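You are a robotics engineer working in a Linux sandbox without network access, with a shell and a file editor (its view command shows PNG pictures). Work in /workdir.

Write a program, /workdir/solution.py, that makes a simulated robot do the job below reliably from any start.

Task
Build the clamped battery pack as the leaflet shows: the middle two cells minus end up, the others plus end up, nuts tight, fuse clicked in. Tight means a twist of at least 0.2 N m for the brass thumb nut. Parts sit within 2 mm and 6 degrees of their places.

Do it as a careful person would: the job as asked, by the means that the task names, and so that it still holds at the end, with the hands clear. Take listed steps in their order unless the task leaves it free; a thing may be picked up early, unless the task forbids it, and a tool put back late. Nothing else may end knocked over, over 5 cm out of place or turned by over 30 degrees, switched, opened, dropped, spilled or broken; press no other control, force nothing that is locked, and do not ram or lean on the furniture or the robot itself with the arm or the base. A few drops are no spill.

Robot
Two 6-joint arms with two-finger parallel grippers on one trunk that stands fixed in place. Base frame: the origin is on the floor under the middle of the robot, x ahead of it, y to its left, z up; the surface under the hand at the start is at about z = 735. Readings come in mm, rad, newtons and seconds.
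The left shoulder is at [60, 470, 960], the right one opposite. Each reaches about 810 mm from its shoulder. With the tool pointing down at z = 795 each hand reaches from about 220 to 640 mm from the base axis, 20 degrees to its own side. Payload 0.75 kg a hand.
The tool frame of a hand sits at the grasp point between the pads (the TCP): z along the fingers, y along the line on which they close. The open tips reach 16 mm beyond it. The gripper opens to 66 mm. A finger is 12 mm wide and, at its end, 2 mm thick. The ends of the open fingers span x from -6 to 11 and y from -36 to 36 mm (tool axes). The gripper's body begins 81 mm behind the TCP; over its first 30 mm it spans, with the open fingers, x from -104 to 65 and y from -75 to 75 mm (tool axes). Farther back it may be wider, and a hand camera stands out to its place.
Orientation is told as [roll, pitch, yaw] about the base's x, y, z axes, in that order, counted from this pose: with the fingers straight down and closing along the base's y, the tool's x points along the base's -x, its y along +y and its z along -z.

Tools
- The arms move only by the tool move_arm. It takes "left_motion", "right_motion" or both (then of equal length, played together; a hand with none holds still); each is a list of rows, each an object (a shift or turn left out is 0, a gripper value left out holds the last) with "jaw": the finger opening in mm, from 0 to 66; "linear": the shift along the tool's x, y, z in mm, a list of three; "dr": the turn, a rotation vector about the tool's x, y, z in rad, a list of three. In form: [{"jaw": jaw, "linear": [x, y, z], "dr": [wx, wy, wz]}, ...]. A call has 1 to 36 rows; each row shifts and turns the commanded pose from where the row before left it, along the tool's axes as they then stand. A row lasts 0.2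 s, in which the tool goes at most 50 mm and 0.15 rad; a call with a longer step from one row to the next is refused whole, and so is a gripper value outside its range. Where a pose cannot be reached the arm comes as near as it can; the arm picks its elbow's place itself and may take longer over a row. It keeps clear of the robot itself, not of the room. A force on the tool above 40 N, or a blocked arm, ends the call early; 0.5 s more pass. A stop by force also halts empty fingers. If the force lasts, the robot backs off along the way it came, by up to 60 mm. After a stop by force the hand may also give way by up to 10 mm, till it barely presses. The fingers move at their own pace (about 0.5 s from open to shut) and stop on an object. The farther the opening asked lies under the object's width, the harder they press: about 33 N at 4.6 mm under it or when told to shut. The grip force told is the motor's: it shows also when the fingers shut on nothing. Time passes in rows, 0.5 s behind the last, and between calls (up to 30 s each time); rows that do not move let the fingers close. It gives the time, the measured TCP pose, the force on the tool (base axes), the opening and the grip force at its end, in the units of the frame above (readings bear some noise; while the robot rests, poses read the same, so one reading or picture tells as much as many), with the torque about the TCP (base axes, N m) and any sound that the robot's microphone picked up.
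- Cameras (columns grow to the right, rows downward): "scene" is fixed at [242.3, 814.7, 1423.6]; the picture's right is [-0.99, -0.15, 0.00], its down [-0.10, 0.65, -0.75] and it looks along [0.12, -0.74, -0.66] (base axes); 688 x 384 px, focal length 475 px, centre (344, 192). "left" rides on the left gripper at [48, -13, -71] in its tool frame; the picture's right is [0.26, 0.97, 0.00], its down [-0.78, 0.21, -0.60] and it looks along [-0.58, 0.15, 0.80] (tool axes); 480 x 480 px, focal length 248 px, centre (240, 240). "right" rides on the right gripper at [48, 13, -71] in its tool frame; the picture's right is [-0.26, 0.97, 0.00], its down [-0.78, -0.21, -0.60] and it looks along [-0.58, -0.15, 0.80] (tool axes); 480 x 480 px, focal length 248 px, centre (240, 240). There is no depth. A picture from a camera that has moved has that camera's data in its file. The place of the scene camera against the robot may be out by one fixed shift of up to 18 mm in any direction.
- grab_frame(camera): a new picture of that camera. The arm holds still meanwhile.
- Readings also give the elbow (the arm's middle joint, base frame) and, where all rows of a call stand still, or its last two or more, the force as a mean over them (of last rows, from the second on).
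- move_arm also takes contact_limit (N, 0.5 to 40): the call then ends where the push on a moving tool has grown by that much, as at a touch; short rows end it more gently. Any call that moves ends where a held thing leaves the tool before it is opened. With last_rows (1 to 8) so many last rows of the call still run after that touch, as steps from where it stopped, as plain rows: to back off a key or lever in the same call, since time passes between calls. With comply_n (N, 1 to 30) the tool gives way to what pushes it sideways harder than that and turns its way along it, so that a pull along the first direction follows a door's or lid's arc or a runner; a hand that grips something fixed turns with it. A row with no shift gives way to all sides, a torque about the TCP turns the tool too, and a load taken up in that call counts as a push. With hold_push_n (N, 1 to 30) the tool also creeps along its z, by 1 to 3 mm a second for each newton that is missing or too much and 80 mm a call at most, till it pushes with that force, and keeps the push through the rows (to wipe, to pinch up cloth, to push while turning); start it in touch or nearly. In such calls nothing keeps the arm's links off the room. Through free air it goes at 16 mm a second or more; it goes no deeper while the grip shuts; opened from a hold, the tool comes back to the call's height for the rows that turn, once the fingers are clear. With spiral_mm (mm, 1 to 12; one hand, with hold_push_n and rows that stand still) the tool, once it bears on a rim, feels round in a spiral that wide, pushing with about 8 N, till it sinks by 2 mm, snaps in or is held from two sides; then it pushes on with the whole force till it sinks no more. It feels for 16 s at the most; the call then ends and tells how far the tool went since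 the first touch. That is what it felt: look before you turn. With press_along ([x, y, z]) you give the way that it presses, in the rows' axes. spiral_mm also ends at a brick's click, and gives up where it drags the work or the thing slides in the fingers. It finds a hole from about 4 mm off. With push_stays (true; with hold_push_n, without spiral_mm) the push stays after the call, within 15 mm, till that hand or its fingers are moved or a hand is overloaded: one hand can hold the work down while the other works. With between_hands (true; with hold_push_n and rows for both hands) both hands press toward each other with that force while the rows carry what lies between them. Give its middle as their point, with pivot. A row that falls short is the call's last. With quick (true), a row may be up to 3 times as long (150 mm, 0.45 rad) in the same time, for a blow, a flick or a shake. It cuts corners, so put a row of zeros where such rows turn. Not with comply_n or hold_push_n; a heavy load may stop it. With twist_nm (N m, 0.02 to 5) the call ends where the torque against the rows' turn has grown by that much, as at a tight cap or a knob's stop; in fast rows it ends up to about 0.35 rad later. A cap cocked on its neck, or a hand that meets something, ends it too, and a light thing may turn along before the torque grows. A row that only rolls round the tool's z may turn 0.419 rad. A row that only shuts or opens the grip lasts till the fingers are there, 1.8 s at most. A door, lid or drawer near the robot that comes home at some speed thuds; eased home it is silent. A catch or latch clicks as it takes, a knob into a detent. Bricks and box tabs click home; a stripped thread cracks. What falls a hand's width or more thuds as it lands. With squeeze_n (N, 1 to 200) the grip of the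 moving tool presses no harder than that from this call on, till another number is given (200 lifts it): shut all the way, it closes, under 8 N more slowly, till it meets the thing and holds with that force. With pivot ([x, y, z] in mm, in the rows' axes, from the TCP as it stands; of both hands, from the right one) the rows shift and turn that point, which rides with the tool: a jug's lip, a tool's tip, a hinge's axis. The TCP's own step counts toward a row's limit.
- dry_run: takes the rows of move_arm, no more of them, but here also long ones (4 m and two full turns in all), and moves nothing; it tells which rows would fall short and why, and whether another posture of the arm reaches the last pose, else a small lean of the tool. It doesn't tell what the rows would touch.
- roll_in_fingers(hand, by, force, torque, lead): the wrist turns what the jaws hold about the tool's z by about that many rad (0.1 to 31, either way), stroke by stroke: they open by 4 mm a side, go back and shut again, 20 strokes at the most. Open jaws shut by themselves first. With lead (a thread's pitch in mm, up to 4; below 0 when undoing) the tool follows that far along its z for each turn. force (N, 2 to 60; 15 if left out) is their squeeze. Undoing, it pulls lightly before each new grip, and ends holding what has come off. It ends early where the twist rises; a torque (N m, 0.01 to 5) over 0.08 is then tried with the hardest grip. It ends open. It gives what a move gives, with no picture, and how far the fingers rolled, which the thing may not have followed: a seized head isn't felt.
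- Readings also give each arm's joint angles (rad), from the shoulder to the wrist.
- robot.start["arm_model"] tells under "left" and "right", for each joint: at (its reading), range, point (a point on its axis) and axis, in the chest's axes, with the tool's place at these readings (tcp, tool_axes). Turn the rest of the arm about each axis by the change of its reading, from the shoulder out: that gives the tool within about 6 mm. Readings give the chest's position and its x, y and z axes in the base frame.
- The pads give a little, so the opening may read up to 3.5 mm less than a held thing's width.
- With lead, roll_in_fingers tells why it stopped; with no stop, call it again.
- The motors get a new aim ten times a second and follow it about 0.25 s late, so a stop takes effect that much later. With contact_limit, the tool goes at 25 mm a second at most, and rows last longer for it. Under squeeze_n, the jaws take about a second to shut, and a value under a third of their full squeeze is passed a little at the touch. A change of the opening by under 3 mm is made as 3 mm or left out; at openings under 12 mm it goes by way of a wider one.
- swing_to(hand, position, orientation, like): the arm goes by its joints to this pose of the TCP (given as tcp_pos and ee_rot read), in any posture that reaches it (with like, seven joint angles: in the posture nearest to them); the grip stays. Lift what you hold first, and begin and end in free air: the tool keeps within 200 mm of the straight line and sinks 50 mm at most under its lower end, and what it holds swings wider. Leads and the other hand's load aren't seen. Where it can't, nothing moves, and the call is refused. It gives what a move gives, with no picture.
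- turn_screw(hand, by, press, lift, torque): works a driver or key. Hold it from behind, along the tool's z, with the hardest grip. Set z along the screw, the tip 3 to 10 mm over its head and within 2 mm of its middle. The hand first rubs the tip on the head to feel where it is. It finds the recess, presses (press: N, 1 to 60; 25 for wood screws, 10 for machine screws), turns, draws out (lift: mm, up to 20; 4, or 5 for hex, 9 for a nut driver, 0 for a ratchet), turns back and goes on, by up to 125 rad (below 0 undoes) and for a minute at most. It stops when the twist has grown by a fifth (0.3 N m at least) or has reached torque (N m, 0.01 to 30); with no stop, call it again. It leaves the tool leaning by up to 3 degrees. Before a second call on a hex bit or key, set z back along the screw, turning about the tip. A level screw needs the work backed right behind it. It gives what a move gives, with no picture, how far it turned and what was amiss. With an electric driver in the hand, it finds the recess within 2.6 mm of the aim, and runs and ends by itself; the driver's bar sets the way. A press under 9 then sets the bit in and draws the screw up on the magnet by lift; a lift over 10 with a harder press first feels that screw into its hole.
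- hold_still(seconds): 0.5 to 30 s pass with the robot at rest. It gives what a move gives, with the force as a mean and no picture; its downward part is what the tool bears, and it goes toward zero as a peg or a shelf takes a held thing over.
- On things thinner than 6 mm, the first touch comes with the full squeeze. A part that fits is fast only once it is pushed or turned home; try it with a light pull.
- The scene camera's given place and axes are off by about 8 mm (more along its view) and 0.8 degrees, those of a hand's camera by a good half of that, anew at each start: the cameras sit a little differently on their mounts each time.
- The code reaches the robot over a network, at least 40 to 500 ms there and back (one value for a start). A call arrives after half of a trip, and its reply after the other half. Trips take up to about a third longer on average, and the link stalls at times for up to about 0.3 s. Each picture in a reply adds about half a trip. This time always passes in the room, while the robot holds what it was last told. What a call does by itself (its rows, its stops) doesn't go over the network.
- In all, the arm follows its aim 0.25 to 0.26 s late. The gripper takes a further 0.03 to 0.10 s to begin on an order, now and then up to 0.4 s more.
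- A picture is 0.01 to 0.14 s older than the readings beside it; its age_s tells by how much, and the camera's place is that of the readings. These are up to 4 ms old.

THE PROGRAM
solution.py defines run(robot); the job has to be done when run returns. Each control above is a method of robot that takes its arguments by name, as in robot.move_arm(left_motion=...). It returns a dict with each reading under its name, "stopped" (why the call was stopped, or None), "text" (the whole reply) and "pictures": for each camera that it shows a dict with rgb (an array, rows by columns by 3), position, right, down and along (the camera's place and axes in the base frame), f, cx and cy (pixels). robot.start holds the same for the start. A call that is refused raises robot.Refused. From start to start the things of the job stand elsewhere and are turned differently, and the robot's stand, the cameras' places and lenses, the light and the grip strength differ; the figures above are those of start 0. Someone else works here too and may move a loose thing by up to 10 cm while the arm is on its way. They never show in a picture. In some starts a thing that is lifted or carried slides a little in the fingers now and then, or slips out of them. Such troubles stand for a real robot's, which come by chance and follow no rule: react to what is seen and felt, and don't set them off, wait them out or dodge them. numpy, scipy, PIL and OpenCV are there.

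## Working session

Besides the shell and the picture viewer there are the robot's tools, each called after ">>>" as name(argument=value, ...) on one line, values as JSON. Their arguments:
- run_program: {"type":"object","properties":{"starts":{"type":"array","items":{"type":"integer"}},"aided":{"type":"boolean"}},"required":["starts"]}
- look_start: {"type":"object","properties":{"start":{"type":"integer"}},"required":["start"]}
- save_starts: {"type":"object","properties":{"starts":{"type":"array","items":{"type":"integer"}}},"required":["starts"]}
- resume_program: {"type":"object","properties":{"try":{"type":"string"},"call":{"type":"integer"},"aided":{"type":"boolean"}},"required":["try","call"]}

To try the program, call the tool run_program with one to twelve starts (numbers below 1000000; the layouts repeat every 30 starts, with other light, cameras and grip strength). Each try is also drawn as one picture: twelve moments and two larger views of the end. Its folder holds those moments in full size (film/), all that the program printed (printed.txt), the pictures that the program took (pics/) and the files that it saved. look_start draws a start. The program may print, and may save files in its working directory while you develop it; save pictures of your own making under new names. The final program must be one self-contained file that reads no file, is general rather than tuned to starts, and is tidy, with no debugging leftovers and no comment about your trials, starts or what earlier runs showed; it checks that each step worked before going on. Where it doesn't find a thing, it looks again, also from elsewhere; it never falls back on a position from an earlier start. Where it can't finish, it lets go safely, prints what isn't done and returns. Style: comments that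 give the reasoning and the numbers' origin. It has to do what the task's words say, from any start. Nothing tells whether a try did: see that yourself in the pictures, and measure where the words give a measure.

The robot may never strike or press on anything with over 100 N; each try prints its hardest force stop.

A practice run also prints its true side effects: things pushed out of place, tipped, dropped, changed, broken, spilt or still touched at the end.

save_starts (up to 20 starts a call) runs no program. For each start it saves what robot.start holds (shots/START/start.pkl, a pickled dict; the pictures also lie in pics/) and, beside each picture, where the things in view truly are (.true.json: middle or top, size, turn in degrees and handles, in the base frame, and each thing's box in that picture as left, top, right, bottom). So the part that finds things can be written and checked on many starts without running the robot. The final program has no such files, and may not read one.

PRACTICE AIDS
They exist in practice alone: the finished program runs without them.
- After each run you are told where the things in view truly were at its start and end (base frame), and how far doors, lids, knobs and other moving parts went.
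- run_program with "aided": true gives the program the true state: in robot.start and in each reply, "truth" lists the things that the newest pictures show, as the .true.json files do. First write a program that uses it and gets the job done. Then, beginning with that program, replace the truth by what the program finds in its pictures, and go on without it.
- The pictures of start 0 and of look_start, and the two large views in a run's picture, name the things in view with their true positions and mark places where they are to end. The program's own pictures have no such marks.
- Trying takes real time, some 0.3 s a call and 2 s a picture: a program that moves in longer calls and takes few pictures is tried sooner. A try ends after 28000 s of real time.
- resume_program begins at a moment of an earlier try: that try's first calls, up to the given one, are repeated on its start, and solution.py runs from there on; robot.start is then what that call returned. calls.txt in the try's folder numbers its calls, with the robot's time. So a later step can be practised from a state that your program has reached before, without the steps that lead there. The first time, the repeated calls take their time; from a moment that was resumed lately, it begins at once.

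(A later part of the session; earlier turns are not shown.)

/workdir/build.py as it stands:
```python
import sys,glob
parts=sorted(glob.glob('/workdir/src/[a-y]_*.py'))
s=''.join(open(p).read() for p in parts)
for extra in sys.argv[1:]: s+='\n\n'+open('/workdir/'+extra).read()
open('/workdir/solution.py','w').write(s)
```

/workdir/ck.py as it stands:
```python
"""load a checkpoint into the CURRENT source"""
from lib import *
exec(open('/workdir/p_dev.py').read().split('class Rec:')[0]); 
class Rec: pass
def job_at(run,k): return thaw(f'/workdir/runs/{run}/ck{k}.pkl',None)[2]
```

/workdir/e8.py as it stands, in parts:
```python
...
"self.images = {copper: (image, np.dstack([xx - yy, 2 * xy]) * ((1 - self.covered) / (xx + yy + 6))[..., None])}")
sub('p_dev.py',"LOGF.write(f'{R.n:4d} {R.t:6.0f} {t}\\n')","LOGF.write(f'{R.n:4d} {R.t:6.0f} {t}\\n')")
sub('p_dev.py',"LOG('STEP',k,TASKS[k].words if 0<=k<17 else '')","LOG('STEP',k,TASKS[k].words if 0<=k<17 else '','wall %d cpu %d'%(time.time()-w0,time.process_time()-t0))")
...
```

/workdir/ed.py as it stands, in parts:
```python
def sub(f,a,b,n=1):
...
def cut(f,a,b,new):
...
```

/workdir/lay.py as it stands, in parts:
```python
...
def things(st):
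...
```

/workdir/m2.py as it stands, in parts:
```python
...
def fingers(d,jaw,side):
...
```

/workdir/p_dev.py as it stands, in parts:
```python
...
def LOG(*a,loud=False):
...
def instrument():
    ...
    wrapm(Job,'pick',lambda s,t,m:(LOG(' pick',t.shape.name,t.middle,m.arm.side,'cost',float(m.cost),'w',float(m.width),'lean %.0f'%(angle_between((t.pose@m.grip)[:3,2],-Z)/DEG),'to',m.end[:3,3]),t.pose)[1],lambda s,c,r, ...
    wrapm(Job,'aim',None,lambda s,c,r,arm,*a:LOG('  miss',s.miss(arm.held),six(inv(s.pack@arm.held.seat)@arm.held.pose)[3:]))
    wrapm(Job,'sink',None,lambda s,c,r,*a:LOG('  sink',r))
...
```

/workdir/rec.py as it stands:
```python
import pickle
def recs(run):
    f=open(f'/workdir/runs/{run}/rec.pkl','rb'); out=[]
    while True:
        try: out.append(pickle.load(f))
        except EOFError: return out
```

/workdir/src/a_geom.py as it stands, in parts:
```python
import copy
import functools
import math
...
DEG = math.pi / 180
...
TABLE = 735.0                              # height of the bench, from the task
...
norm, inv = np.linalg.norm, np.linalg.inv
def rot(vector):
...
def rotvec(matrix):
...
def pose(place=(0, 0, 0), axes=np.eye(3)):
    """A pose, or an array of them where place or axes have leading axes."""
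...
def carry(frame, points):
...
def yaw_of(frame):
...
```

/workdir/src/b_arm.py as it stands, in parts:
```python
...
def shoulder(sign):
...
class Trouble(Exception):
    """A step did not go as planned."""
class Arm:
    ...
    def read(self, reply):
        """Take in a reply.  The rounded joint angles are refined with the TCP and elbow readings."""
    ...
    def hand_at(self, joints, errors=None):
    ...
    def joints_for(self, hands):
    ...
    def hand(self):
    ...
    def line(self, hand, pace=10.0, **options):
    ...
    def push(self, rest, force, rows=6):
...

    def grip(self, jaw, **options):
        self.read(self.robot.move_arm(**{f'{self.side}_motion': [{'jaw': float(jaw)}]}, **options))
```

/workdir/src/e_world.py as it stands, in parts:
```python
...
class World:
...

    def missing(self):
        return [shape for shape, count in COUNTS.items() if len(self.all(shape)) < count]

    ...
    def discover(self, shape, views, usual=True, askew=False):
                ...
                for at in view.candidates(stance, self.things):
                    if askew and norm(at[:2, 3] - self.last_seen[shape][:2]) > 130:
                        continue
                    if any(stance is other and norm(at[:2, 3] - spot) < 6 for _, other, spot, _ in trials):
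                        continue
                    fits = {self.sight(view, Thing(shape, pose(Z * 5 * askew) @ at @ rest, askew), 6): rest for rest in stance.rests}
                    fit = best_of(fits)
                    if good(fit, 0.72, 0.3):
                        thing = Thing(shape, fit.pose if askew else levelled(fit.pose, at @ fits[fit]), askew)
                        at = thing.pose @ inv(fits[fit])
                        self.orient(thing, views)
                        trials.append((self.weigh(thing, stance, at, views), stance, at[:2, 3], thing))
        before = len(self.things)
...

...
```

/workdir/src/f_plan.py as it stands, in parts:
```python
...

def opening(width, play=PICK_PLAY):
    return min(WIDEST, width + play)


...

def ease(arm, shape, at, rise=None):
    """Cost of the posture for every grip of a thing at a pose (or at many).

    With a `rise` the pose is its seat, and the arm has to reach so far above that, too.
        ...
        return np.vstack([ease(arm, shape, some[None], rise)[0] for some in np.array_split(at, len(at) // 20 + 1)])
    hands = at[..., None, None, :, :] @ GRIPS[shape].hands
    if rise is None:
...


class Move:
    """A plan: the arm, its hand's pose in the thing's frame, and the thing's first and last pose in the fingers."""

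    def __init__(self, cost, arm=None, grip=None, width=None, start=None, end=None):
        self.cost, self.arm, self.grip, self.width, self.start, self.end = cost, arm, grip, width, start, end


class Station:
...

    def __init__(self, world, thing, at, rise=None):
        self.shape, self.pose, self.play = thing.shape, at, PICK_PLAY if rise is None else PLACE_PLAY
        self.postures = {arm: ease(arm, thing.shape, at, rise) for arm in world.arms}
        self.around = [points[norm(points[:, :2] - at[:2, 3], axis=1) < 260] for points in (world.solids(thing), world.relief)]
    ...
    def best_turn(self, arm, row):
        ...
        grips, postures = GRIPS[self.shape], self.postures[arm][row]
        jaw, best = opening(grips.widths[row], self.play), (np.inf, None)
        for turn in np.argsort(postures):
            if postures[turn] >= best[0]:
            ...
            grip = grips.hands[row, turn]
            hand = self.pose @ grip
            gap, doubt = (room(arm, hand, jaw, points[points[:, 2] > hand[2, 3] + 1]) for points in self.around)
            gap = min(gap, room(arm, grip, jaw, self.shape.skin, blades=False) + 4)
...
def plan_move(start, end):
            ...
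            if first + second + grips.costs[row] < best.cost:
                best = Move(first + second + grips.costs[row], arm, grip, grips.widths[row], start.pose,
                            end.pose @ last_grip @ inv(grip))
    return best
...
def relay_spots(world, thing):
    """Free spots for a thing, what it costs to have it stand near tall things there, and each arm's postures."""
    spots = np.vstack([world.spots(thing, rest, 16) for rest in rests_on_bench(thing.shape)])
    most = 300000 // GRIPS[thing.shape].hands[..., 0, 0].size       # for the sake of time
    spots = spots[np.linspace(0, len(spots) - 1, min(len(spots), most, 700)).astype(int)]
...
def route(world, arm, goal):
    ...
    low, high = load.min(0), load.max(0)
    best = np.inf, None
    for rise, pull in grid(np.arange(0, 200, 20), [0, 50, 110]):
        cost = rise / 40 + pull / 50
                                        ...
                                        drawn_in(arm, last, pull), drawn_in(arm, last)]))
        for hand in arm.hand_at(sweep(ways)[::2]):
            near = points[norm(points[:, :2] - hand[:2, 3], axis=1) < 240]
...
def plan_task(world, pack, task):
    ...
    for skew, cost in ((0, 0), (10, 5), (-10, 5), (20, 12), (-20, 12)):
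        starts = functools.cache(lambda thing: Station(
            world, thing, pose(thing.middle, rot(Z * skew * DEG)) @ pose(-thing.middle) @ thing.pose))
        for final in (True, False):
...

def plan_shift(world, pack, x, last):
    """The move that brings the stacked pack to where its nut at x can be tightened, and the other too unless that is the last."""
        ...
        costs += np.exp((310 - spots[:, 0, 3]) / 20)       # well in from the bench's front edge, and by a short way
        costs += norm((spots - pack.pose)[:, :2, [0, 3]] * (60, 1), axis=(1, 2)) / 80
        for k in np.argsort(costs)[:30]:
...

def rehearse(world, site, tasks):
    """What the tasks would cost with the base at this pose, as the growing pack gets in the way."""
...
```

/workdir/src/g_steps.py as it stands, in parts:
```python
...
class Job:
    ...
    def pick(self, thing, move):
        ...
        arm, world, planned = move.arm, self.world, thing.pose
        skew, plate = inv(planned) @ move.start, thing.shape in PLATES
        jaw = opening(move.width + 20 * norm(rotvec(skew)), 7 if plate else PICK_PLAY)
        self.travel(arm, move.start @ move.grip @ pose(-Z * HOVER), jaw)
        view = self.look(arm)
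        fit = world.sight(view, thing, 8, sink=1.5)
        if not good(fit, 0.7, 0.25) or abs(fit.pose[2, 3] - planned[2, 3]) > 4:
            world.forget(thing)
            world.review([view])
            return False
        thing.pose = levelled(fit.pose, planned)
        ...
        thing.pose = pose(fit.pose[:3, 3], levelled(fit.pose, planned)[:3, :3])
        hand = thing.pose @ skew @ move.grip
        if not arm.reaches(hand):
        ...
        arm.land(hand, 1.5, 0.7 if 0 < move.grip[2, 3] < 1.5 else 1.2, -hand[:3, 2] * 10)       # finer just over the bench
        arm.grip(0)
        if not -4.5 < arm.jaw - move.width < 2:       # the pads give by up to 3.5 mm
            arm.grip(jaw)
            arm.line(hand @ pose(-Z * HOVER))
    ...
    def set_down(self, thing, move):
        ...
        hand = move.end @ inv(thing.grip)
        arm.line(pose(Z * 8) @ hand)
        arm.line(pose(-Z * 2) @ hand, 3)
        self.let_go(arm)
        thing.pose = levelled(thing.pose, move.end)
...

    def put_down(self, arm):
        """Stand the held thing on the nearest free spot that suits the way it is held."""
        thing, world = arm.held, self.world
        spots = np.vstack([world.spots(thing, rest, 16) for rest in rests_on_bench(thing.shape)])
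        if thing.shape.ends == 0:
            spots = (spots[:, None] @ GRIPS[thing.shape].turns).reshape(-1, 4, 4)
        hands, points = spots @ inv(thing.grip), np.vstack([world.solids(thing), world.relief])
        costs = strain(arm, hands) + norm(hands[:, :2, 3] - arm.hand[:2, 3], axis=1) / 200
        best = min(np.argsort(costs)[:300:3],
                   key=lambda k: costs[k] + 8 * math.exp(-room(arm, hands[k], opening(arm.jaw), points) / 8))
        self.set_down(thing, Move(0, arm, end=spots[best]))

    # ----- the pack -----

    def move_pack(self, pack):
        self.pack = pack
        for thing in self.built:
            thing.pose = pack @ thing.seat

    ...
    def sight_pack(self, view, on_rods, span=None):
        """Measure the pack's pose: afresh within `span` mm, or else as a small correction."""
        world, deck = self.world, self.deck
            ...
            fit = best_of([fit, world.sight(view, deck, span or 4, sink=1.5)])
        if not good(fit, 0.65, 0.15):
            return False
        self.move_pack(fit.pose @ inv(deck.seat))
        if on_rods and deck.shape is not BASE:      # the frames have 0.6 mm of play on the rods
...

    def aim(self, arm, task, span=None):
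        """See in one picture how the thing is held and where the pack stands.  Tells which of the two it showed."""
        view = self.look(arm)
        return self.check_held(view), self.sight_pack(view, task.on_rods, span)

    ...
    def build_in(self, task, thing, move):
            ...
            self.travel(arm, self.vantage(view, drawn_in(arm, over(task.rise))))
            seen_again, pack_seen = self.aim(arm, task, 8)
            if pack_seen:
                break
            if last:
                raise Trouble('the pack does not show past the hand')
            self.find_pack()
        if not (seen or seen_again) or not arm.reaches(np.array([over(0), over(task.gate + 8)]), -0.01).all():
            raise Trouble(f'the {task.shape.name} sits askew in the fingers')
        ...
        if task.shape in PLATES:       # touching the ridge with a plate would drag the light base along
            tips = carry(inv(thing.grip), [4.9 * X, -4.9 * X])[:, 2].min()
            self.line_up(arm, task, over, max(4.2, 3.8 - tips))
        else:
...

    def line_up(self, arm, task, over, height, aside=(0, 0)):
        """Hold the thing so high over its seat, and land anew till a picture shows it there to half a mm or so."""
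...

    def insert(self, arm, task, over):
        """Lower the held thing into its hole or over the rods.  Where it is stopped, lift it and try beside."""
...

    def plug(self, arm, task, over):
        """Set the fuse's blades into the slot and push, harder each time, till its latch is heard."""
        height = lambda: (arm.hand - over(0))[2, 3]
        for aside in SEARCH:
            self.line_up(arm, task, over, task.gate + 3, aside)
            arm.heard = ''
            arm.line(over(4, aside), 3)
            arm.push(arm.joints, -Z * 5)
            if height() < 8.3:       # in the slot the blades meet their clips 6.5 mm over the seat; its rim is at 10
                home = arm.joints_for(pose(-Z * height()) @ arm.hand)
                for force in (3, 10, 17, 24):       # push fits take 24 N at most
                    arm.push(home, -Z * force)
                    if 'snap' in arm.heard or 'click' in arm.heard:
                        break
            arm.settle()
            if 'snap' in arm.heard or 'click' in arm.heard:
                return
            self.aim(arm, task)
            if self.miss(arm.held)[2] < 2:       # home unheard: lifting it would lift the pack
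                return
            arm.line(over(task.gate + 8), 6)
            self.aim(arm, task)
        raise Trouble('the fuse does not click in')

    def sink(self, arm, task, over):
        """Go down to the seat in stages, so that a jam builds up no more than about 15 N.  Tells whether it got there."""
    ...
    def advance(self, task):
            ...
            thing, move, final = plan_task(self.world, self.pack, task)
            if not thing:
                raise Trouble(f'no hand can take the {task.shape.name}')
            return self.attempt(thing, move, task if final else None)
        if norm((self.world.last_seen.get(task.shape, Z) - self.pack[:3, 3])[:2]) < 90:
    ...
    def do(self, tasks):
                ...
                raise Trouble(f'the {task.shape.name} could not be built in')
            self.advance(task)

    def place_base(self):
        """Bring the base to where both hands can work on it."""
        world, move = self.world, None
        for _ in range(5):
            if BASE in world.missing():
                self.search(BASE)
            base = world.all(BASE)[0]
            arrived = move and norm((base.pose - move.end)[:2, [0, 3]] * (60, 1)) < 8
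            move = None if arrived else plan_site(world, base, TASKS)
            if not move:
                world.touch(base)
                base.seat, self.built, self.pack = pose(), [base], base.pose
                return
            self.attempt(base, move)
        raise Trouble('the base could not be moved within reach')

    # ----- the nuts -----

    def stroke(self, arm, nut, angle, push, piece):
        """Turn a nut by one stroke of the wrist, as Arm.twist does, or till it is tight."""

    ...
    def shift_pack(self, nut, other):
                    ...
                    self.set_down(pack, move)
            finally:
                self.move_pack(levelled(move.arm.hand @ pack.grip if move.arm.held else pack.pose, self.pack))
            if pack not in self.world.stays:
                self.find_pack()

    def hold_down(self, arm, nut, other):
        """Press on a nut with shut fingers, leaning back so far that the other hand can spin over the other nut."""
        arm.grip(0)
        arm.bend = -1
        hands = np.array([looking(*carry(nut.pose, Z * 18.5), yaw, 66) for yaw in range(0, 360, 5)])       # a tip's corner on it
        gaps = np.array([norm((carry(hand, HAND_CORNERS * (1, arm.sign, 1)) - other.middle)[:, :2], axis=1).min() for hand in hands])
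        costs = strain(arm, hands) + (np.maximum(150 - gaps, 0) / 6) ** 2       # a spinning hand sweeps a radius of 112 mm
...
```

```bash
cd /workdir && rm -rf src_bak4 && cp -r src src_bak4 && cat ed.py && cat > e10.py <<'E'
from ed import *
# ---- arm
sub('b','''        self.read(self.robot.move_arm(**{f'{self.side}_motion': [{'jaw': float(jaw)}]}, **options))''',
'''        reply = self.robot.move_arm(**{f'{self.side}_motion': [{'jaw': float(jaw)}]})
        self.read(reply)
        if reply['stopped']:
            self.command = None''')
sub('b','def grip(self, jaw, **options):','def grip(self, jaw):')
# ---- world
sub('e','''                    if askew and norm(at[:2, 3] - self.last_seen[shape][:2]) > 130:
                        continue
                    if any(stance is other and norm(at[:2, 3] - spot) < 6 for _, other, spot, _ in trials):
                        continue
''','''                    if askew and norm(at[:2, 3] - self.last_seen[shape][:2]) > 130:
                        continue
                    if min(norm((at[:3, 3] - shoulder(arm.sign))[:2]) for arm in self.arms) > 765:
                        continue       # no hand gets so far; the leaflet there has drawings of the parts
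                    if any(stance is other and norm((at - spot)[:2, 3]) < 6 and (weight > 0.25 or abs(at[:3, 0] @ spot[:3, 0]) > 0.95)
                           for weight, other, spot, _ in trials):
                        continue       # this has been tried from another picture
''')
sub('e','stance, at[:2, 3], thing))','stance, at, thing))')
sub('e','''    def missing(self):''','''    def with_only(self, things):
        """A world to plan in that has just these things."""
        world = copy.copy(self)
        world.things = list(things)
        return world

    def missing(self):''')
# ---- planning
sub('f','''def ease(arm, shape, at, rise=None):
    """Cost of the posture for every grip of a thing at a pose (or at many).
''','''def skewed(hands, skew):
    """Hand poses turned about the vertical through their fingertips."""
    return pose(hands[..., :3, 3], rot(Z * skew) @ hands[..., :3, :3]) if skew else hands


def ease(arm, shape, at, rise=None, skew=0):
    """Cost of the posture for every grip of a thing at a pose (or at many).
''')
sub('f','hands = at[..., None, None, :, :] @ GRIPS[shape].hands','hands = skewed(at[..., None, None, :, :] @ GRIPS[shape].hands, skew)')
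sub('f','''    """A plan: the arm, its hand's pose in the thing's frame, and the thing's first and last pose in the fingers."""

    def __init__(self, cost, arm=None, grip=None, width=None, start=None, end=None):
        self.cost, self.arm, self.grip, self.width, self.start, self.end = cost, arm, grip, width, start, end
''','''    """A plan: the arm, its hand's pose in the thing's frame, the thing's last pose, and how askew the fingers come at it."""

    def __init__(self, cost, arm=None, grip=None, width=None, end=None, skew=0):
        self.cost, self.arm, self.grip, self.width, self.end, self.skew = cost, arm, grip, width, end, skew
''')
sub('f','''    def __init__(self, world, thing, at, rise=None):
        self.shape, self.pose, self.play = thing.shape, at, PICK_PLAY if rise is None else PLACE_PLAY
        self.postures = {arm: ease(arm, thing.shape, at, rise) for arm in world.arms}''','''    def __init__(self, world, thing, at, rise=None, skew=0):
        self.shape, self.pose, self.skew, self.play = thing.shape, at, skew, PICK_PLAY if rise is None else PLACE_PLAY
        self.postures = {arm: ease(arm, thing.shape, at, rise, skew) for arm in world.arms}''')
sub('f','            hand = self.pose @ grip\n','            hand = skewed(self.pose @ grip, self.skew)\n')
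sub('f','''grips.widths[row], start.pose,
                            end.pose @ last_grip @ inv(grip))''','''grips.widths[row],
                            end.pose @ last_grip @ inv(grip), start.skew)''')
sub('f','''    spots = np.vstack([world.spots(thing, rest, 16) for rest in rests_on_bench(thing.shape)])
    most''','''    rests = [rest for rest in rests_on_bench(thing.shape) if thing.shape.ends or abs(rest[2, 2]) > 0.5]       # none that would roll
    spots = np.vstack([world.spots(thing, rest, 16) for rest in rests])
    most''')
sub('f','''        starts = functools.cache(lambda thing: Station(
            world, thing, pose(thing.middle, rot(Z * skew * DEG)) @ pose(-thing.middle) @ thing.pose))''',
'''        starts = functools.cache(lambda thing: Station(world, thing, thing.pose, skew=skew * DEG))''')
sub('f','''    best = np.inf, None
    for rise, pull''','''    sag = 20 if arm.held and arm.held.shape is PACK else 0       # under its 0.6 kg, as measured far out
    best = np.inf, None
    for rise, pull''')
sub('f','for hand in arm.hand_at(sweep(ways)[::2]):','for hand in pose(-Z * sag) @ arm.hand_at(sweep(ways)[::2]):')
s=open('src/f_plan.py').read(); s=s[:s.index('def rehearse(')]+'''def in_the_way(world, site):
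    """The things on the bench that lie too near to where the base is to stand."""
    near = distance_to(Thing(PACK, site).footprint()) < 12
    return [thing for thing in world.things if thing.shape is not BASE and thing.underside < 2 and (near & thing.footprint()).any()]


def plan_setup(world, site, tasks):
    """The next thing to move and its move, so that the base comes to stand at a site.  No thing if it stands there."""
    base = world.all(BASE)[0]
    if apart(base.pose, site) < 8:
        return None, Move(0)
    for thing in in_the_way(world, site):
        task = next(task for task in tasks if task.shape is thing.shape)
        seat = Station(world.with_only([]), thing, site @ task.seat, task.gate + 30)
        reserved = world.with_only(world.things + [Thing(PACK, site)])
        move = plan_relay(reserved, thing, Station(world, thing, thing.pose), seat, *relay_spots(reserved, thing))
        move.cost = plan_move(Station(world, thing, thing.pose), Station(world, thing, move.end)).cost if move.arm else np.inf
        return thing, move
    return base, plan_move(Station(world, base, base.pose), Station(world, base, site))


def rehearse(world, site, tasks):
    """What the job would cost with the base at this site, as the growing pack gets in the way."""
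    world, total = world.with_only(map(copy.copy, world.things)), 0
    while (step := plan_setup(world, site, tasks))[0]:
        thing, move = step
        if not move.arm:
            return np.inf
        thing.pose, total = move.end, total + move.cost
    for task in tasks:
        thing, move, _ = plan_task(world, site, task)
        total += min(move.cost, 100)
        if thing:
            thing.pose, thing.seat = site @ task.seat, task.seat
    return total


def plan_site(world, tasks):
    """The pose of the base in which the job is easiest.  Loose parts can be cleared away for it; the rack and the block not."""
    base, loose = world.all(BASE)[0], list(world.things)
    bench = world.with_only(thing for thing in world.things if thing.underside > 2)

    def shifting(sites):       # what it would cost to shift the stacked pack for its nuts
        ill = np.array([awkwardness(sites, x) for x in (-ROD_X, ROD_X)])
        return np.clip((ill - 0.75) * 50, 0, 12).sum(0)

    sites, extras = base.pose[None], np.zeros(1)
    for margin, cost in ((18, 0), (12, 3), (7, 8)):
        free = bench.spots(base, pose(), margin)
        stretch = sum((norm(free[:, :2, 3] - shoulder(arm.sign)[:2], axis=1) / 300) ** 4 for arm in world.arms)
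        free = free[np.argsort(stretch + shifting(free) / 3)[:330:3]]
        sites = np.vstack([sites, free])
        extras = np.r_[extras, [cost + RELAY_COST * (1 + len(in_the_way(world, site))) for site in free]]
    extras += shifting(sites)
    costs = extras.copy()       # by reach alone, which ranks the sites that are worth rehearsing
    for task in tasks:
        thing = next((thing for thing in loose if task.takes(thing)), None)
        if thing:
            loose.remove(thing)
            direct = relayed = np.inf
            for arm in world.arms:
                onward = ease(arm, task.shape, sites @ task.seat, task.rise).min(-1) + GRIPS[task.shape].costs
                direct = np.minimum(direct, (onward + ease(arm, task.shape, thing.pose).min(-1)).min(-1))
                relayed = np.minimum(relayed, onward.min(-1) + RELAY_COST + 2)
            costs += np.minimum(direct, relayed)
    tried = []
    for k in np.argsort(costs):
        if len(tried) == 8 or any(costs[k] + 20 + 6 * len(tried) >= cost for cost, _ in tried):       # clearances add 20 at least
            break
        if all(apart(sites[k], other) > 35 for _, other in tried):
            tried.append((extras[k] + rehearse(world, sites[k], tasks), sites[k]))
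    cost, site = min(tried, key=lambda pair: pair[0])
    return site if cost < np.inf else base.pose
'''
open('src/f_plan.py','w').write(s)
sub('f','''costs += norm((spots - pack.pose)[:, :2, [0, 3]] * (60, 1), axis=(1, 2)) / 80''','''costs += apart(spots, pack.pose) / 80''')
sub('f','''def plan_shift(''','''def apart(sites, other):
    """About how far the pack's ends move between poses."""
    return norm((sites - other)[..., :2, [0, 3]] * (60, 1), axis=(-2, -1))


def plan_shift(''')
sub('f','''def opening(''','''TIPS = np.array([4.9 * X, -4.9 * X])       # the corners of a fingertip


def opening(''')
# ---- steps
sub('g','''        skew, plate = inv(planned) @ move.start, thing.shape in PLATES
        jaw = opening(move.width + 20 * norm(rotvec(skew)), 7 if plate else PICK_PLAY)
        self.travel(arm, move.start @ move.grip @ pose(-Z * HOVER), jaw)''','''        jaw = opening(move.width + 20 * abs(move.skew), 7 if thing.shape in PLATES else PICK_PLAY)
        self.travel(arm, skewed(planned @ move.grip, move.skew) @ pose(-Z * HOVER), jaw)''')
sub('g','hand = thing.pose @ skew @ move.grip','hand = skewed(thing.pose @ move.grip, move.skew)')
sub('g','''        arm.grip(0)
        if not -4.5 < arm.jaw - move.width < 2:       # the pads give by up to 3.5 mm
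''','''        if (arm.hand - hand)[2, 3] < 4:       # else a fingertip stands on the thing, and closing would drag it away
            arm.grip(0)
        if not -4.5 < arm.jaw - move.width < 2:       # the pads give by up to 3.5 mm
''')
sub('g','''        arm.line(pose(Z * 8) @ hand)
        arm.line(pose(-Z * 2) @ hand, 3)
        self.let_go(arm)''','''        hand[2, 3] += max(-2, TABLE + 1 - carry(hand, TIPS)[:, 2].min())       # fingertips pressed to the bench jam as they open
        arm.line(pose(Z * 10) @ hand)
        arm.line(hand, 3)
        arm.settle()
        self.let_go(arm)''')
cut('g','    def put_down(self, arm):','    # ----- the pack -----','''    def put_down(self, arm):
        """Stand the held thing on the nearest free spot.  If the grip allows none of its rests, let it down as it is held."""
        thing, world = arm.held, self.world
        as_held = pose(axes=(arm.hand @ thing.grip)[:3, :3])
        as_held[2, 3] = -carry(as_held, thing.shape.skin)[:, 2].min()
        for rests in (rests_on_bench(thing.shape), [as_held]):
            spots = np.vstack([world.spots(thing, rest, 16) for rest in rests])
            if thing.shape.ends == 0:
                spots = (spots[:, None] @ GRIPS[thing.shape].turns).reshape(-1, 4, 4)
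            hands, points = pose(Z * 5) @ spots @ inv(thing.grip), np.vstack([world.solids(thing), world.relief])
            costs = strain(arm, hands) + norm(hands[:, :2, 3] - arm.hand[:2, 3], axis=1) / 200
            if costs.min(initial=np.inf) < np.inf:
                best = min(np.argsort(costs)[:300:3],
                           key=lambda k: costs[k] + 8 * math.exp(-room(arm, hands[k], opening(arm.jaw), points) / 8))
                return self.set_down(thing, Move(0, arm, end=spots[best]))
        raise Trouble(f'there is no place for the {thing.shape.name}')

''')
sub('g','''        """Measure the pack's pose: afresh within `span` mm, or else as a small correction."""''',
'''        """Measure the pack's pose: afresh within `span` mm, or else as a small correction.  Tells whether it showed."""''')
sub('g','''        if not good(fit, 0.65, 0.15):
            return False
        self.move_pack(fit.pose @ inv(deck.seat))''','''        if good(fit, 0, 0.3) and not good(fit, 0.7, 0):       # its place is in plain view, so it has been dragged
            farther = world.sight(view, deck, 13, sink=1.5)
            fit = farther if good(farther, 0.8, 0.3) else fit
            if not good(fit, 0.6, 0):
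                raise Trouble('the pack is not where it was')
        if not good(fit, 0.6, 0.15):
            return False
        self.move_pack(fit.pose @ inv(deck.seat))''')
sub('g','''    def aim(self, arm, task, span=None):
        """See in one picture how the thing is held and where the pack stands.  Tells which of the two it showed."""
        view = self.look(arm)
        return self.check_held(view), self.sight_pack(view, task.on_rods, span)''','''    def aim(self, arm, task):
        """See in one picture how the thing is held and where the pack stands.  Tells whether it showed both."""
        view = self.look(arm)
        return self.check_held(view) & self.sight_pack(view, task.on_rods)''')
sub('g','''            seen_again, pack_seen = self.aim(arm, task, 8)
            if pack_seen:
                break
''','''            view = self.look(arm)
            seen |= self.check_held(view)
            with contextlib.suppress(Trouble):
                if self.sight_pack(view, task.on_rods, 8):
                    break
''')
sub('g','if not (seen or seen_again) or not','if not seen or not')
sub('g','''            tips = carry(inv(thing.grip), [4.9 * X, -4.9 * X])[:, 2].min()
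            self.line_up(arm, task, over, max(4.2, 3.8 - tips))''','''            self.line_up(arm, task, over, max(4.2, 3.8 - carry(inv(thing.grip), TIPS)[:, 2].min()))''')
cut('g','    def line_up(self','    def insert(self','''    def line_up(self, arm, task, over, height):
        """Hold the thing so high over its seat, and land anew till a picture shows it there to half a mm or so."""
        drift = np.zeros(2)       # the hand shifts a little as it settles, much the same way each time
        for count, allowed in enumerate(np.geomspace(0.45, 1.1, 14)):
            arm.land(over(height, -drift), allowed, 1.3, tries=6)
            arm.settle()
            seen = self.aim(arm, task) or count > 2
            miss = self.miss(arm.held)[:2]
            if seen and np.abs(miss).max() < allowed:
                return
            drift += np.clip(miss, -2, 2) / (count + 2.5)
        raise Trouble(f'the {task.shape.name} cannot be held still over its seat')

''')
cut('g','    def plug(self','    def sink(self','''    def plug(self, arm, task, over):
        """Set the fuse's blades into the slot and push, harder each time, till its latch is heard."""
        miss = lambda: self.miss(arm.held, arm.hand @ arm.held.grip)
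        for aside in SEARCH:
            arm.line(over(task.gate + 8), 6)
            self.aim(arm, task)
            arm.land(over(task.gate + 3, aside), 0.5, 1.5, tries=7)
            arm.heard = ''
            arm.line(over(5, aside), 3)
            arm.push(arm.joints, -Z * 5)
            home = arm.joints_for(pose(-Z * miss()[2]) @ arm.hand)
            for force in (3, 10, 17, 24):       # push fits take 24 N at most
                # In the slot the blades meet their clips 6.5 mm over the seat; on its rim, at 10, a push would slide them off.
                if 'snap' in arm.heard or miss()[2] > 8.3 or norm(miss()[:2] - aside) > 2.2:
                    break
                arm.push(home, -Z * force)
            arm.settle()
            if 'snap' in arm.heard or 'click' in arm.heard:
                return
            self.aim(arm, task)
            if norm(miss() / (3, 3, 2)) < 1:       # home unheard: lifting it would lift the pack
                return
        raise Trouble('the fuse does not click in')

''')
sub('g','''            if not thing:
                raise Trouble(f'no hand can take the {task.shape.name}')
''','''            if not thing:       # it may have been mistaken, so it is looked for anew
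                for thing in filter(task.takes, self.world.things):
                    self.world.forget(thing)
                raise Trouble(f'no hand can take the {task.shape.name}')
''')
sub('g','''            self.advance(task)

''','''            try:
                self.advance(task)
            except Trouble as trouble:
                self.recover(trouble)

''')
cut('g','    def place_base(self','    # ----- the nuts -----','''    def place_base(self):
        """Bring the base to where both hands can work on it, after clearing that site."""
        world, site = self.world, None
        for _ in range(12):
            for shape in world.missing():
                self.search(shape)
            if site is None:
                site = plan_site(world, TASKS)
            thing, move = plan_setup(world, site, TASKS)
            if not thing:
                world.touch(base := world.all(BASE)[0])
                base.seat, self.built, self.pack = pose(), [base], base.pose
                return
            if move.arm:
                self.attempt(thing, move)
            else:       # something has been moved meanwhile
                site = None
        raise Trouble('the base could not be moved within reach')

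''')
sub('g','''        finally:
            self.raise_hands()
            for arm in self.arms:
                if arm.mount''','''        finally:
            for arm in self.arms:
                if arm.held:       # no place could be reached, so it is let down where it is, till it touches
                    lowest = carry(arm.hand @ arm.held.grip, arm.held.shape.skin)[:, 2].min()
                    with contextlib.suppress(Trouble):
                        arm.line(pose(Z * (TABLE + 2 - lowest)) @ arm.hand, 4, contact_limit=10)
                    self.let_go(arm)
                    arm.line(drawn_in(arm, pose(Z * 60) @ arm.hand))
            self.raise_hands()
            for arm in self.arms:
                if arm.mount''')
sub('a','import copy\n','import contextlib\nimport copy\n')
sub('p_dev.py','''lambda s,c,r,arm,*a:LOG('  miss',''','''lambda s,c,r,arm,*a:LOG('  miss',''')
E
python3 e10.py && head -30 src/a_geom.py && grep -n "move.start\|\.start\b" src/*.py
```

```text
def sub(f,a,b,n=1):
    f=f if '/' in f or f.startswith('p_') else __import__('glob').glob(f'/workdir/src/{f}_*.py')[0]
    s=open(f).read(); assert s.count(a)==n,(f,a,s.count(a)); open(f,'w').write(s.replace(a,b))
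def cut(f,a,b,new):
    f=f if '/' in f or f.startswith('p_') else __import__('glob').glob(f'/workdir/src/{f}_*.py')[0]
    s=open(f).read(); i=s.index(a); j=s.index(b,i) if b else len(s); open(f,'w').write(s[:i]+new+s[j:])
import contextlib
import copy
import functools
import math

import cv2
import numpy as np
from scipy.spatial import ConvexHull
from scipy.spatial.transform import Rotation

# ---------------------------------------------------------------------------
# Geometry.  Lengths are in mm, angles in rad, poses are 4 x 4 matrices.
# ---------------------------------------------------------------------------
DEG = math.pi / 180
X, Y, Z = np.eye(3)
TABLE = 735.0                              # height of the bench, from the task
BENCH = (200, 760), (-440, 640)            # the stretch of it, in x and y, that is searched
POINT_DOWN = np.diag([-1.0, 1.0, -1.0])    # the tool's axes at roll = pitch = yaw = 0
norm, inv = np.linalg.norm, np.linalg.inv


def rot(vector):
    return cv2.Rodrigues(np.asarray(vector, float))[0]


def rotvec(matrix):
    return Rotation.from_matrix(matrix[..., :3, :3]).as_rotvec()


def pose(place=(0, 0, 0), axes=np.eye(3)):
src/b_arm.py:4:# Arms.  Link lengths and joint ranges are those of robot.start["arm_model"].
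src/b_arm.py:89:        self.read(robot.start)
src/f_plan.py:165:def plan_move(start, end):
src/f_plan.py:208:        move = plan_move(start, spot)
src/f_plan.py:274:                    move = plan_move(starts(thing), end) if final else plan_relay(world, thing, starts(thing), end, *spots(thing))
src/f_plan.py:308:                move = plan_move(start, Station(world, pack, spots[k]))
```

```bash
cd /workdir && export OMP_NUM_THREADS=1 OPENBLAS_NUM_THREADS=1; cat > e11.py <<'E'
from ed import *
sub('f','''        move = plan_relay(reserved, thing, Station(world, thing, thing.pose), seat, *relay_spots(reserved, thing))
        move.cost = plan_move(Station(world, thing, thing.pose), Station(world, thing, move.end)).cost if move.arm else np.inf
        return thing, move
''','''        return thing, plan_relay(reserved, thing, Station(world, thing, thing.pose), seat, *relay_spots(reserved, thing))
''')
sub('f','''        sites = np.vstack([sites, free])
        extras = np.r_[extras, [cost + RELAY_COST * (1 + len(in_the_way(world, site))) for site in free]]
    extras += shifting(sites)
    costs = extras.copy()       # by reach alone, which ranks the sites that are worth rehearsing
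''','''        sites, extras = np.vstack([sites, free]), np.r_[extras, np.full(len(free), RELAY_COST + cost)]
    extras += shifting(sites)
    # The cost by reach alone ranks the sites that are worth rehearsing.
    costs = extras + [0, *(RELAY_COST * len(in_the_way(world, site)) for site in sites[1:])]
''')
E
python3 e11.py; cat > m42.py <<'E'
"""offline plan test on surveyed layouts"""
from m46 import *
S=lib; V='-v' in sys.argv
_r=S.rehearse
def rh(w,site,t):
    c=_r(w,site,t)
    if V: print('   reh',site[:2,3].round(),round(yaw_of(site)/DEG),np.round(c),len(in_the_way(w,site)),'%.0fs'%time.process_time(),flush=True)
    return c
S.rehearse=rh
for st in [int(a) for a in sys.argv[1:] if a!='-v']:
    W=world(st)
    for a in W.arms: a.bend=1
    for t in W.things: t.__dict__.setdefault('askew',False)
    if W.missing(): print(st,'missing',[s.name for s in W.missing()]); 
    t0=time.time(); base=W.all(BASE)[0]; TT=[t for t in TASKS if t.shape not in W.missing()]; site=plan_site(W,TT)
    s=f'{st} -> {site[:2,3].round()} {yaw_of(site)/DEG:.0f} ill {awkwardness(site,-50):.2f} {awkwardness(site,50):.2f} '
    while True:
        th,m=plan_setup(W,site,TT)
        if not th: break
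        s+=f'[{th.shape.name[:4]} {m.cost:.0f}]'; th.pose=m.end
    s+='%.0fs '%(time.time()-t0); base.seat=pose(); pack=base.pose
    for task in TT:
        for _ in range(3):
            o=plan_task(W,pack,task)
            if not o[0]: s+=' !!'+task.words; break
            th,m,fin=o
            deep='^' if (task.shape in PLATES and m.grip[2,3]>0) or (task.shape is CELL and abs(m.grip[2,3]-32.5)>19) else ''
            s+=f" {task.shape.name[:1]}{deep}{'' if fin else '~'}{'*' if m.skew else ''}{m.arm.side[0].upper()}{m.cost:.0f}"; th.pose=m.end
            if fin: th.seat=inv(pack)@m.end; th.pose=pack@pose(-Z*task.drop)@th.seat; break
    print(s,'%.0fs'%(time.time()-t0),flush=True)
E
(timeout 560 python3 m42.py 49 37 43 28 44 26 17 0 2 3 > /tmp/o1.txt 2>&1 &); timeout 560 python3 m42.py 31 36 42 29 15 23 10 4 5 8 > /tmp/o2.txt 2>&1; sleep 5; cat /tmp/o1.txt /tmp/o2.txt
```

```text
49 -> [337.  -4.] -113 ill 0.72 0.72 [lowe 8][base 1]42s  nL1 wL3 lL2 cR1 cR1 cR2 c^R7 cR1 c^R7 sL1 sR1 uL1 wL1 nL1 tL6 n~R12 nL1 n~R9 nR1 f~R25 fR10 48s
37 -> [301. 188.] -90 ill 0.74 1.72 [base 1]19s  nL1 wL3 lL2 cL1 cL1 cL1 c^L7 cL1 c^L6 sL1 sL1 uL1 wL1 nL1 tL1 n~L9 nL1 n~L10 nL1 fL2 23s
43 -> [287. -41.] 95 ill 0.17 0.30 28s  nL4 wL3 lL2 cR1 cR2 cR1 c^L7 cR1 c^R6 sL3 sL1 uL1 wL1 nL1 tL1 n~L12 nR4 n~L9 nL1 fR13 35s
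28 -> [301.  56.] -90 ill 0.00 0.52 [lowe 8][base 1]50s  nL1 wL3 lL3 cL1 cR2 cL2 c^L7 cR1 c^R7 sL1 sR3 uL1 wL1 nL1 tL3 n~R9 nL1 nR1 f~R26 fL10 55s
44 -> [301.  -4.] -90 ill 0.06 0.00 [term 8][base 1]27s  nL2 wL3 lL4 cR1 cR1 cR2 c^R7 cR1 c^R7 sL1 sR2 uL1 wL1 n^L3 tL1 nR1 n~R10 nR1 fR1 31s
26 -> [301.  -4.] -90 ill 0.06 0.00 [slee 8][base 1]39s  nL1 wL3 lL12 cR1 cR1 cR2 c^R6 cR1 c^R6 sL1 sR3 uL1 wL1 nL1 t*L14 nR1 nR1 fR1 44s
17 -> [433.  92.] 112 ill 1.66 0.72 [base 1]34s  nL2 wL3 lL2 cL1 cL1 cL2 c^L6 cL1 c^L7 sL2 sL1 uL1 wL1 nL1 tL1 n~R10 nL2 n~L12 nL1 fR10 39s
0 -> [301.  80.] -90 ill 0.00 0.73 [base 1]48s  nL1 wL3 lL2 cR1 cL2 cL2 c^L8 cR2 c^R7 sL3 sL6 uL1 wL1 nL1 tL1 n~L9 nL1 n~R10 nL1 f~R21 fL9 54s
31 -> [289. -76.] -90 ill 0.64 0.00 [base 1]18s  nL2 wL3 lL3 cR1 cR1 cR2 c^R7 cR1 c^R7 sR1 sR1 uL4 wL1 nR1 tR3 nR1 n~R11 nR1 fR8 22s
36 -> [325. 140.] -67 ill 0.72 1.49 [base 1]31s  nL1 wL3 lL3 cL1 cL2 cL1 c^L7 cL2 c^L8 sL1 sL1 uL1 wL1 nL1 tL1 n~R9 nL1 n~L12 nL1 f*R15 35s
42 -> [281.  26.] -88 ill 0.08 0.17 34s  nL1 wL3 lL2 cR1 cR1 cR2 c^R7 cR1 c^R6 sL1 sR1 uL1 wL1 nL1 tL1 nR5 n~R9 nL1 f~R24 fL11 40s
29 -> [325.  32.] 68 ill 0.72 0.72 [base 1]59s  nL2 wL3 lL2 cR1 cR2 cR1 c^R7 cR2 c^R7 sL1 sL1 uL1 wL1 nL1 tL4 n~R9 nR1 n~R12 nL1 !!fuse 64s
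15 -> [313.  56.] 68 ill 0.72 0.72 [lowe 9][base 1]31s  nL2 wL3 lL2 cR1 cL2 cR1 c^L6 cR2 c^R7 sL1 sL1 uL1 wL1 nL1 tL2 n~R9 nR1 n~R12 nL1 fR7 36s
23 -> [301.  80.] 90 ill 0.73 0.00 [lowe 9][base 1]41s  nL2 wL3 lL2 cL1 cR2 cL2 c^L7 cL2 c^R8 sR1 sL7 uL1 wL1 nL1 tL1 nR1 n~L11 nL1 f~R34 fL9 47s
10 -> [289. -64.] -90 ill 0.53 0.00 [base 1]24s  nL1 wL3 lR2 cR1 cR1 cR1 c^R7 cR1 c^R7 sR1 sR3 uL1 wL1 nL2 tL2 nR1 n~L11 nR1 fR3 28s
4 -> [301. -16.] -90 ill 0.16 0.00 [base 1]19s  nL1 wL3 lL2 cR1 cR1 cR1 c^R7 cR1 c^R6 sR1 sR1 uL1 wL1 nL1 tL5 nR1 n~R9 nR1 fR2 22s
5 -> [297.  10.] 103 ill 0.43 0.43 30s  nL4 wL3 lL4 cR1 cR2 cR1 c^R6 cR1 c^R6 sR1 sR7 uL1 wL1 nL1 tL5 nR1 nR2 f~R19 fL9 35s
8 -> [289.  20.] -90 ill 0.00 0.14 [base 1]21s  nL1 wL3 lL2 cR1 cR1 cR2 c^R7 cR1 c^R6 sL1 sR2 uL1 wL1 nL1 tL1 nR3 nR1 fR2 25s
```

```bash
cd /workdir && export OMP_NUM_THREADS=1 OPENBLAS_NUM_THREADS=1; cat /tmp/o1.txt | tail -2; cat m49.py; python3 build.py p_dev.py; wc -l solution.py
```

```text
17 -> [433.  92.] 112 ill 1.66 0.72 [base 1]34s  nL2 wL3 lL2 cL1 cL1 cL2 c^L6 cL1 c^L7 sL2 sL1 uL1 wL1 nL1 tL1 n~R10 nL2 n~L12 nL1 fR10 39s
0 -> [301.  80.] -90 ill 0.00 0.73 [base 1]48s  nL1 wL3 lL2 cR1 cL2 cL2 c^L8 cR2 c^R7 sL3 sL6 uL1 wL1 nL1 tL1 n~L9 nL1 n~R10 nL1 f~R21 fL9 54s
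import sys,glob,os,cv2,io,time
from rec import recs
from sh import files
run=sys.argv[1]; G={}; exec(compile(open('solution.py').read(),'sol','exec'),G); RR=recs(run)[:120]; by={r[0]:r for r in RR}; F=files(run)
class Fk:
    Refused=Exception; n=0; t=0; start=RR[0][3]
    def __getattr__(s,name):
        def call(**kw):
            s.n+=1; n,nm,k,rep=by[s.n]; assert nm==name,(s.n,nm,name); rep=dict(rep)
            rep['pictures']={c:dict(p,rgb=cv2.imread(F[n])[...,::-1].copy()) for c,p in rep['pictures'].items()}
            return rep
        return call
hw('start'); job=G['Job'](Fk())
import cProfile,pstats
pr=cProfile.Profile(); pr.enable()
try: job.survey()
except Exception as e: print(repr(e))
hw('survey'); W=job.world; print(W.missing())
m=G['plan_site'](W,W.all(G['BASE'])[0],G['TASKS']); hw('site'); print(m and m.end[:3,3]); pr.disable(); pstats.Stats(pr).sort_stats('cumtime').print_stats(32)
2394 solution.py
```

```bash
cd /workdir && export OMP_NUM_THREADS=1 OPENBLAS_NUM_THREADS=1; sleep 20; cat /tmp/o1.txt | tail -2; pgrep -fa m42; sed -i "s/m=G\['plan_site'\].*/pr.disable()/" m49.py; cat >> m49.py <<'E'
for t in W.all(G['FUSE']): print(t.middle.round(), t.pose[:3,:3].round(2).tolist())
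E
(timeout 200 python3 m49.py 037_start29 > /tmp/o3.txt 2>&1 &) ; timeout 150 python3 m42.py 2 -v; cat /tmp/o3.txt
```

```text
0 -> [301.  80.] -90 ill 0.00 0.73 [base 1]48s  nL1 wL3 lL2 cR1 cL2 cL2 c^L8 cR2 c^R7 sL3 sL6 uL1 wL1 nL1 tL1 n~L9 nL1 n~R10 nL1 f~R21 fL9 54s
2 -> [337.  56.] 90 ill 0.69 0.00 [lowe 9][base 2]45s  nL2 wL3 lL2 cR1 cR2 cL2 c^R7 cL2 c^R7 sL1 sL3 uL3 wL1 nL1 tL2 n~R9 nR1 n~R13 nL1 fR11 50s
11650 timeout 560 python3 m42.py 49 37 43 28 44 26 17 0 2 3
   reh [337.  56.] 90 84.0 1 18s
   reh [361.  56.] -113 103.0 1 26s
   reh [325.  56.] -90 90.0 1 32s
   reh [385.  44.] 68 108.0 1 42s
2 -> [337.  56.] 90 ill 0.69 0.00 [lowe 9][base 2]47s  nL2 wL3 lL2 cR1 cR2 cL2 c^R7 cL2 c^R7 sL1 sL3 uL3 wL1 nL1 tL2 n~R9 nR1 n~R13 nL1 fR11 52s
start ['117000', '117000'] 1
survey ['309440', '229788'] 47
[]
[ 563. -174.  740.] [[0.56, 0.0, -0.83], [-0.83, -0.0, -0.56], [-0.0, 1.0, 0.0]]
```

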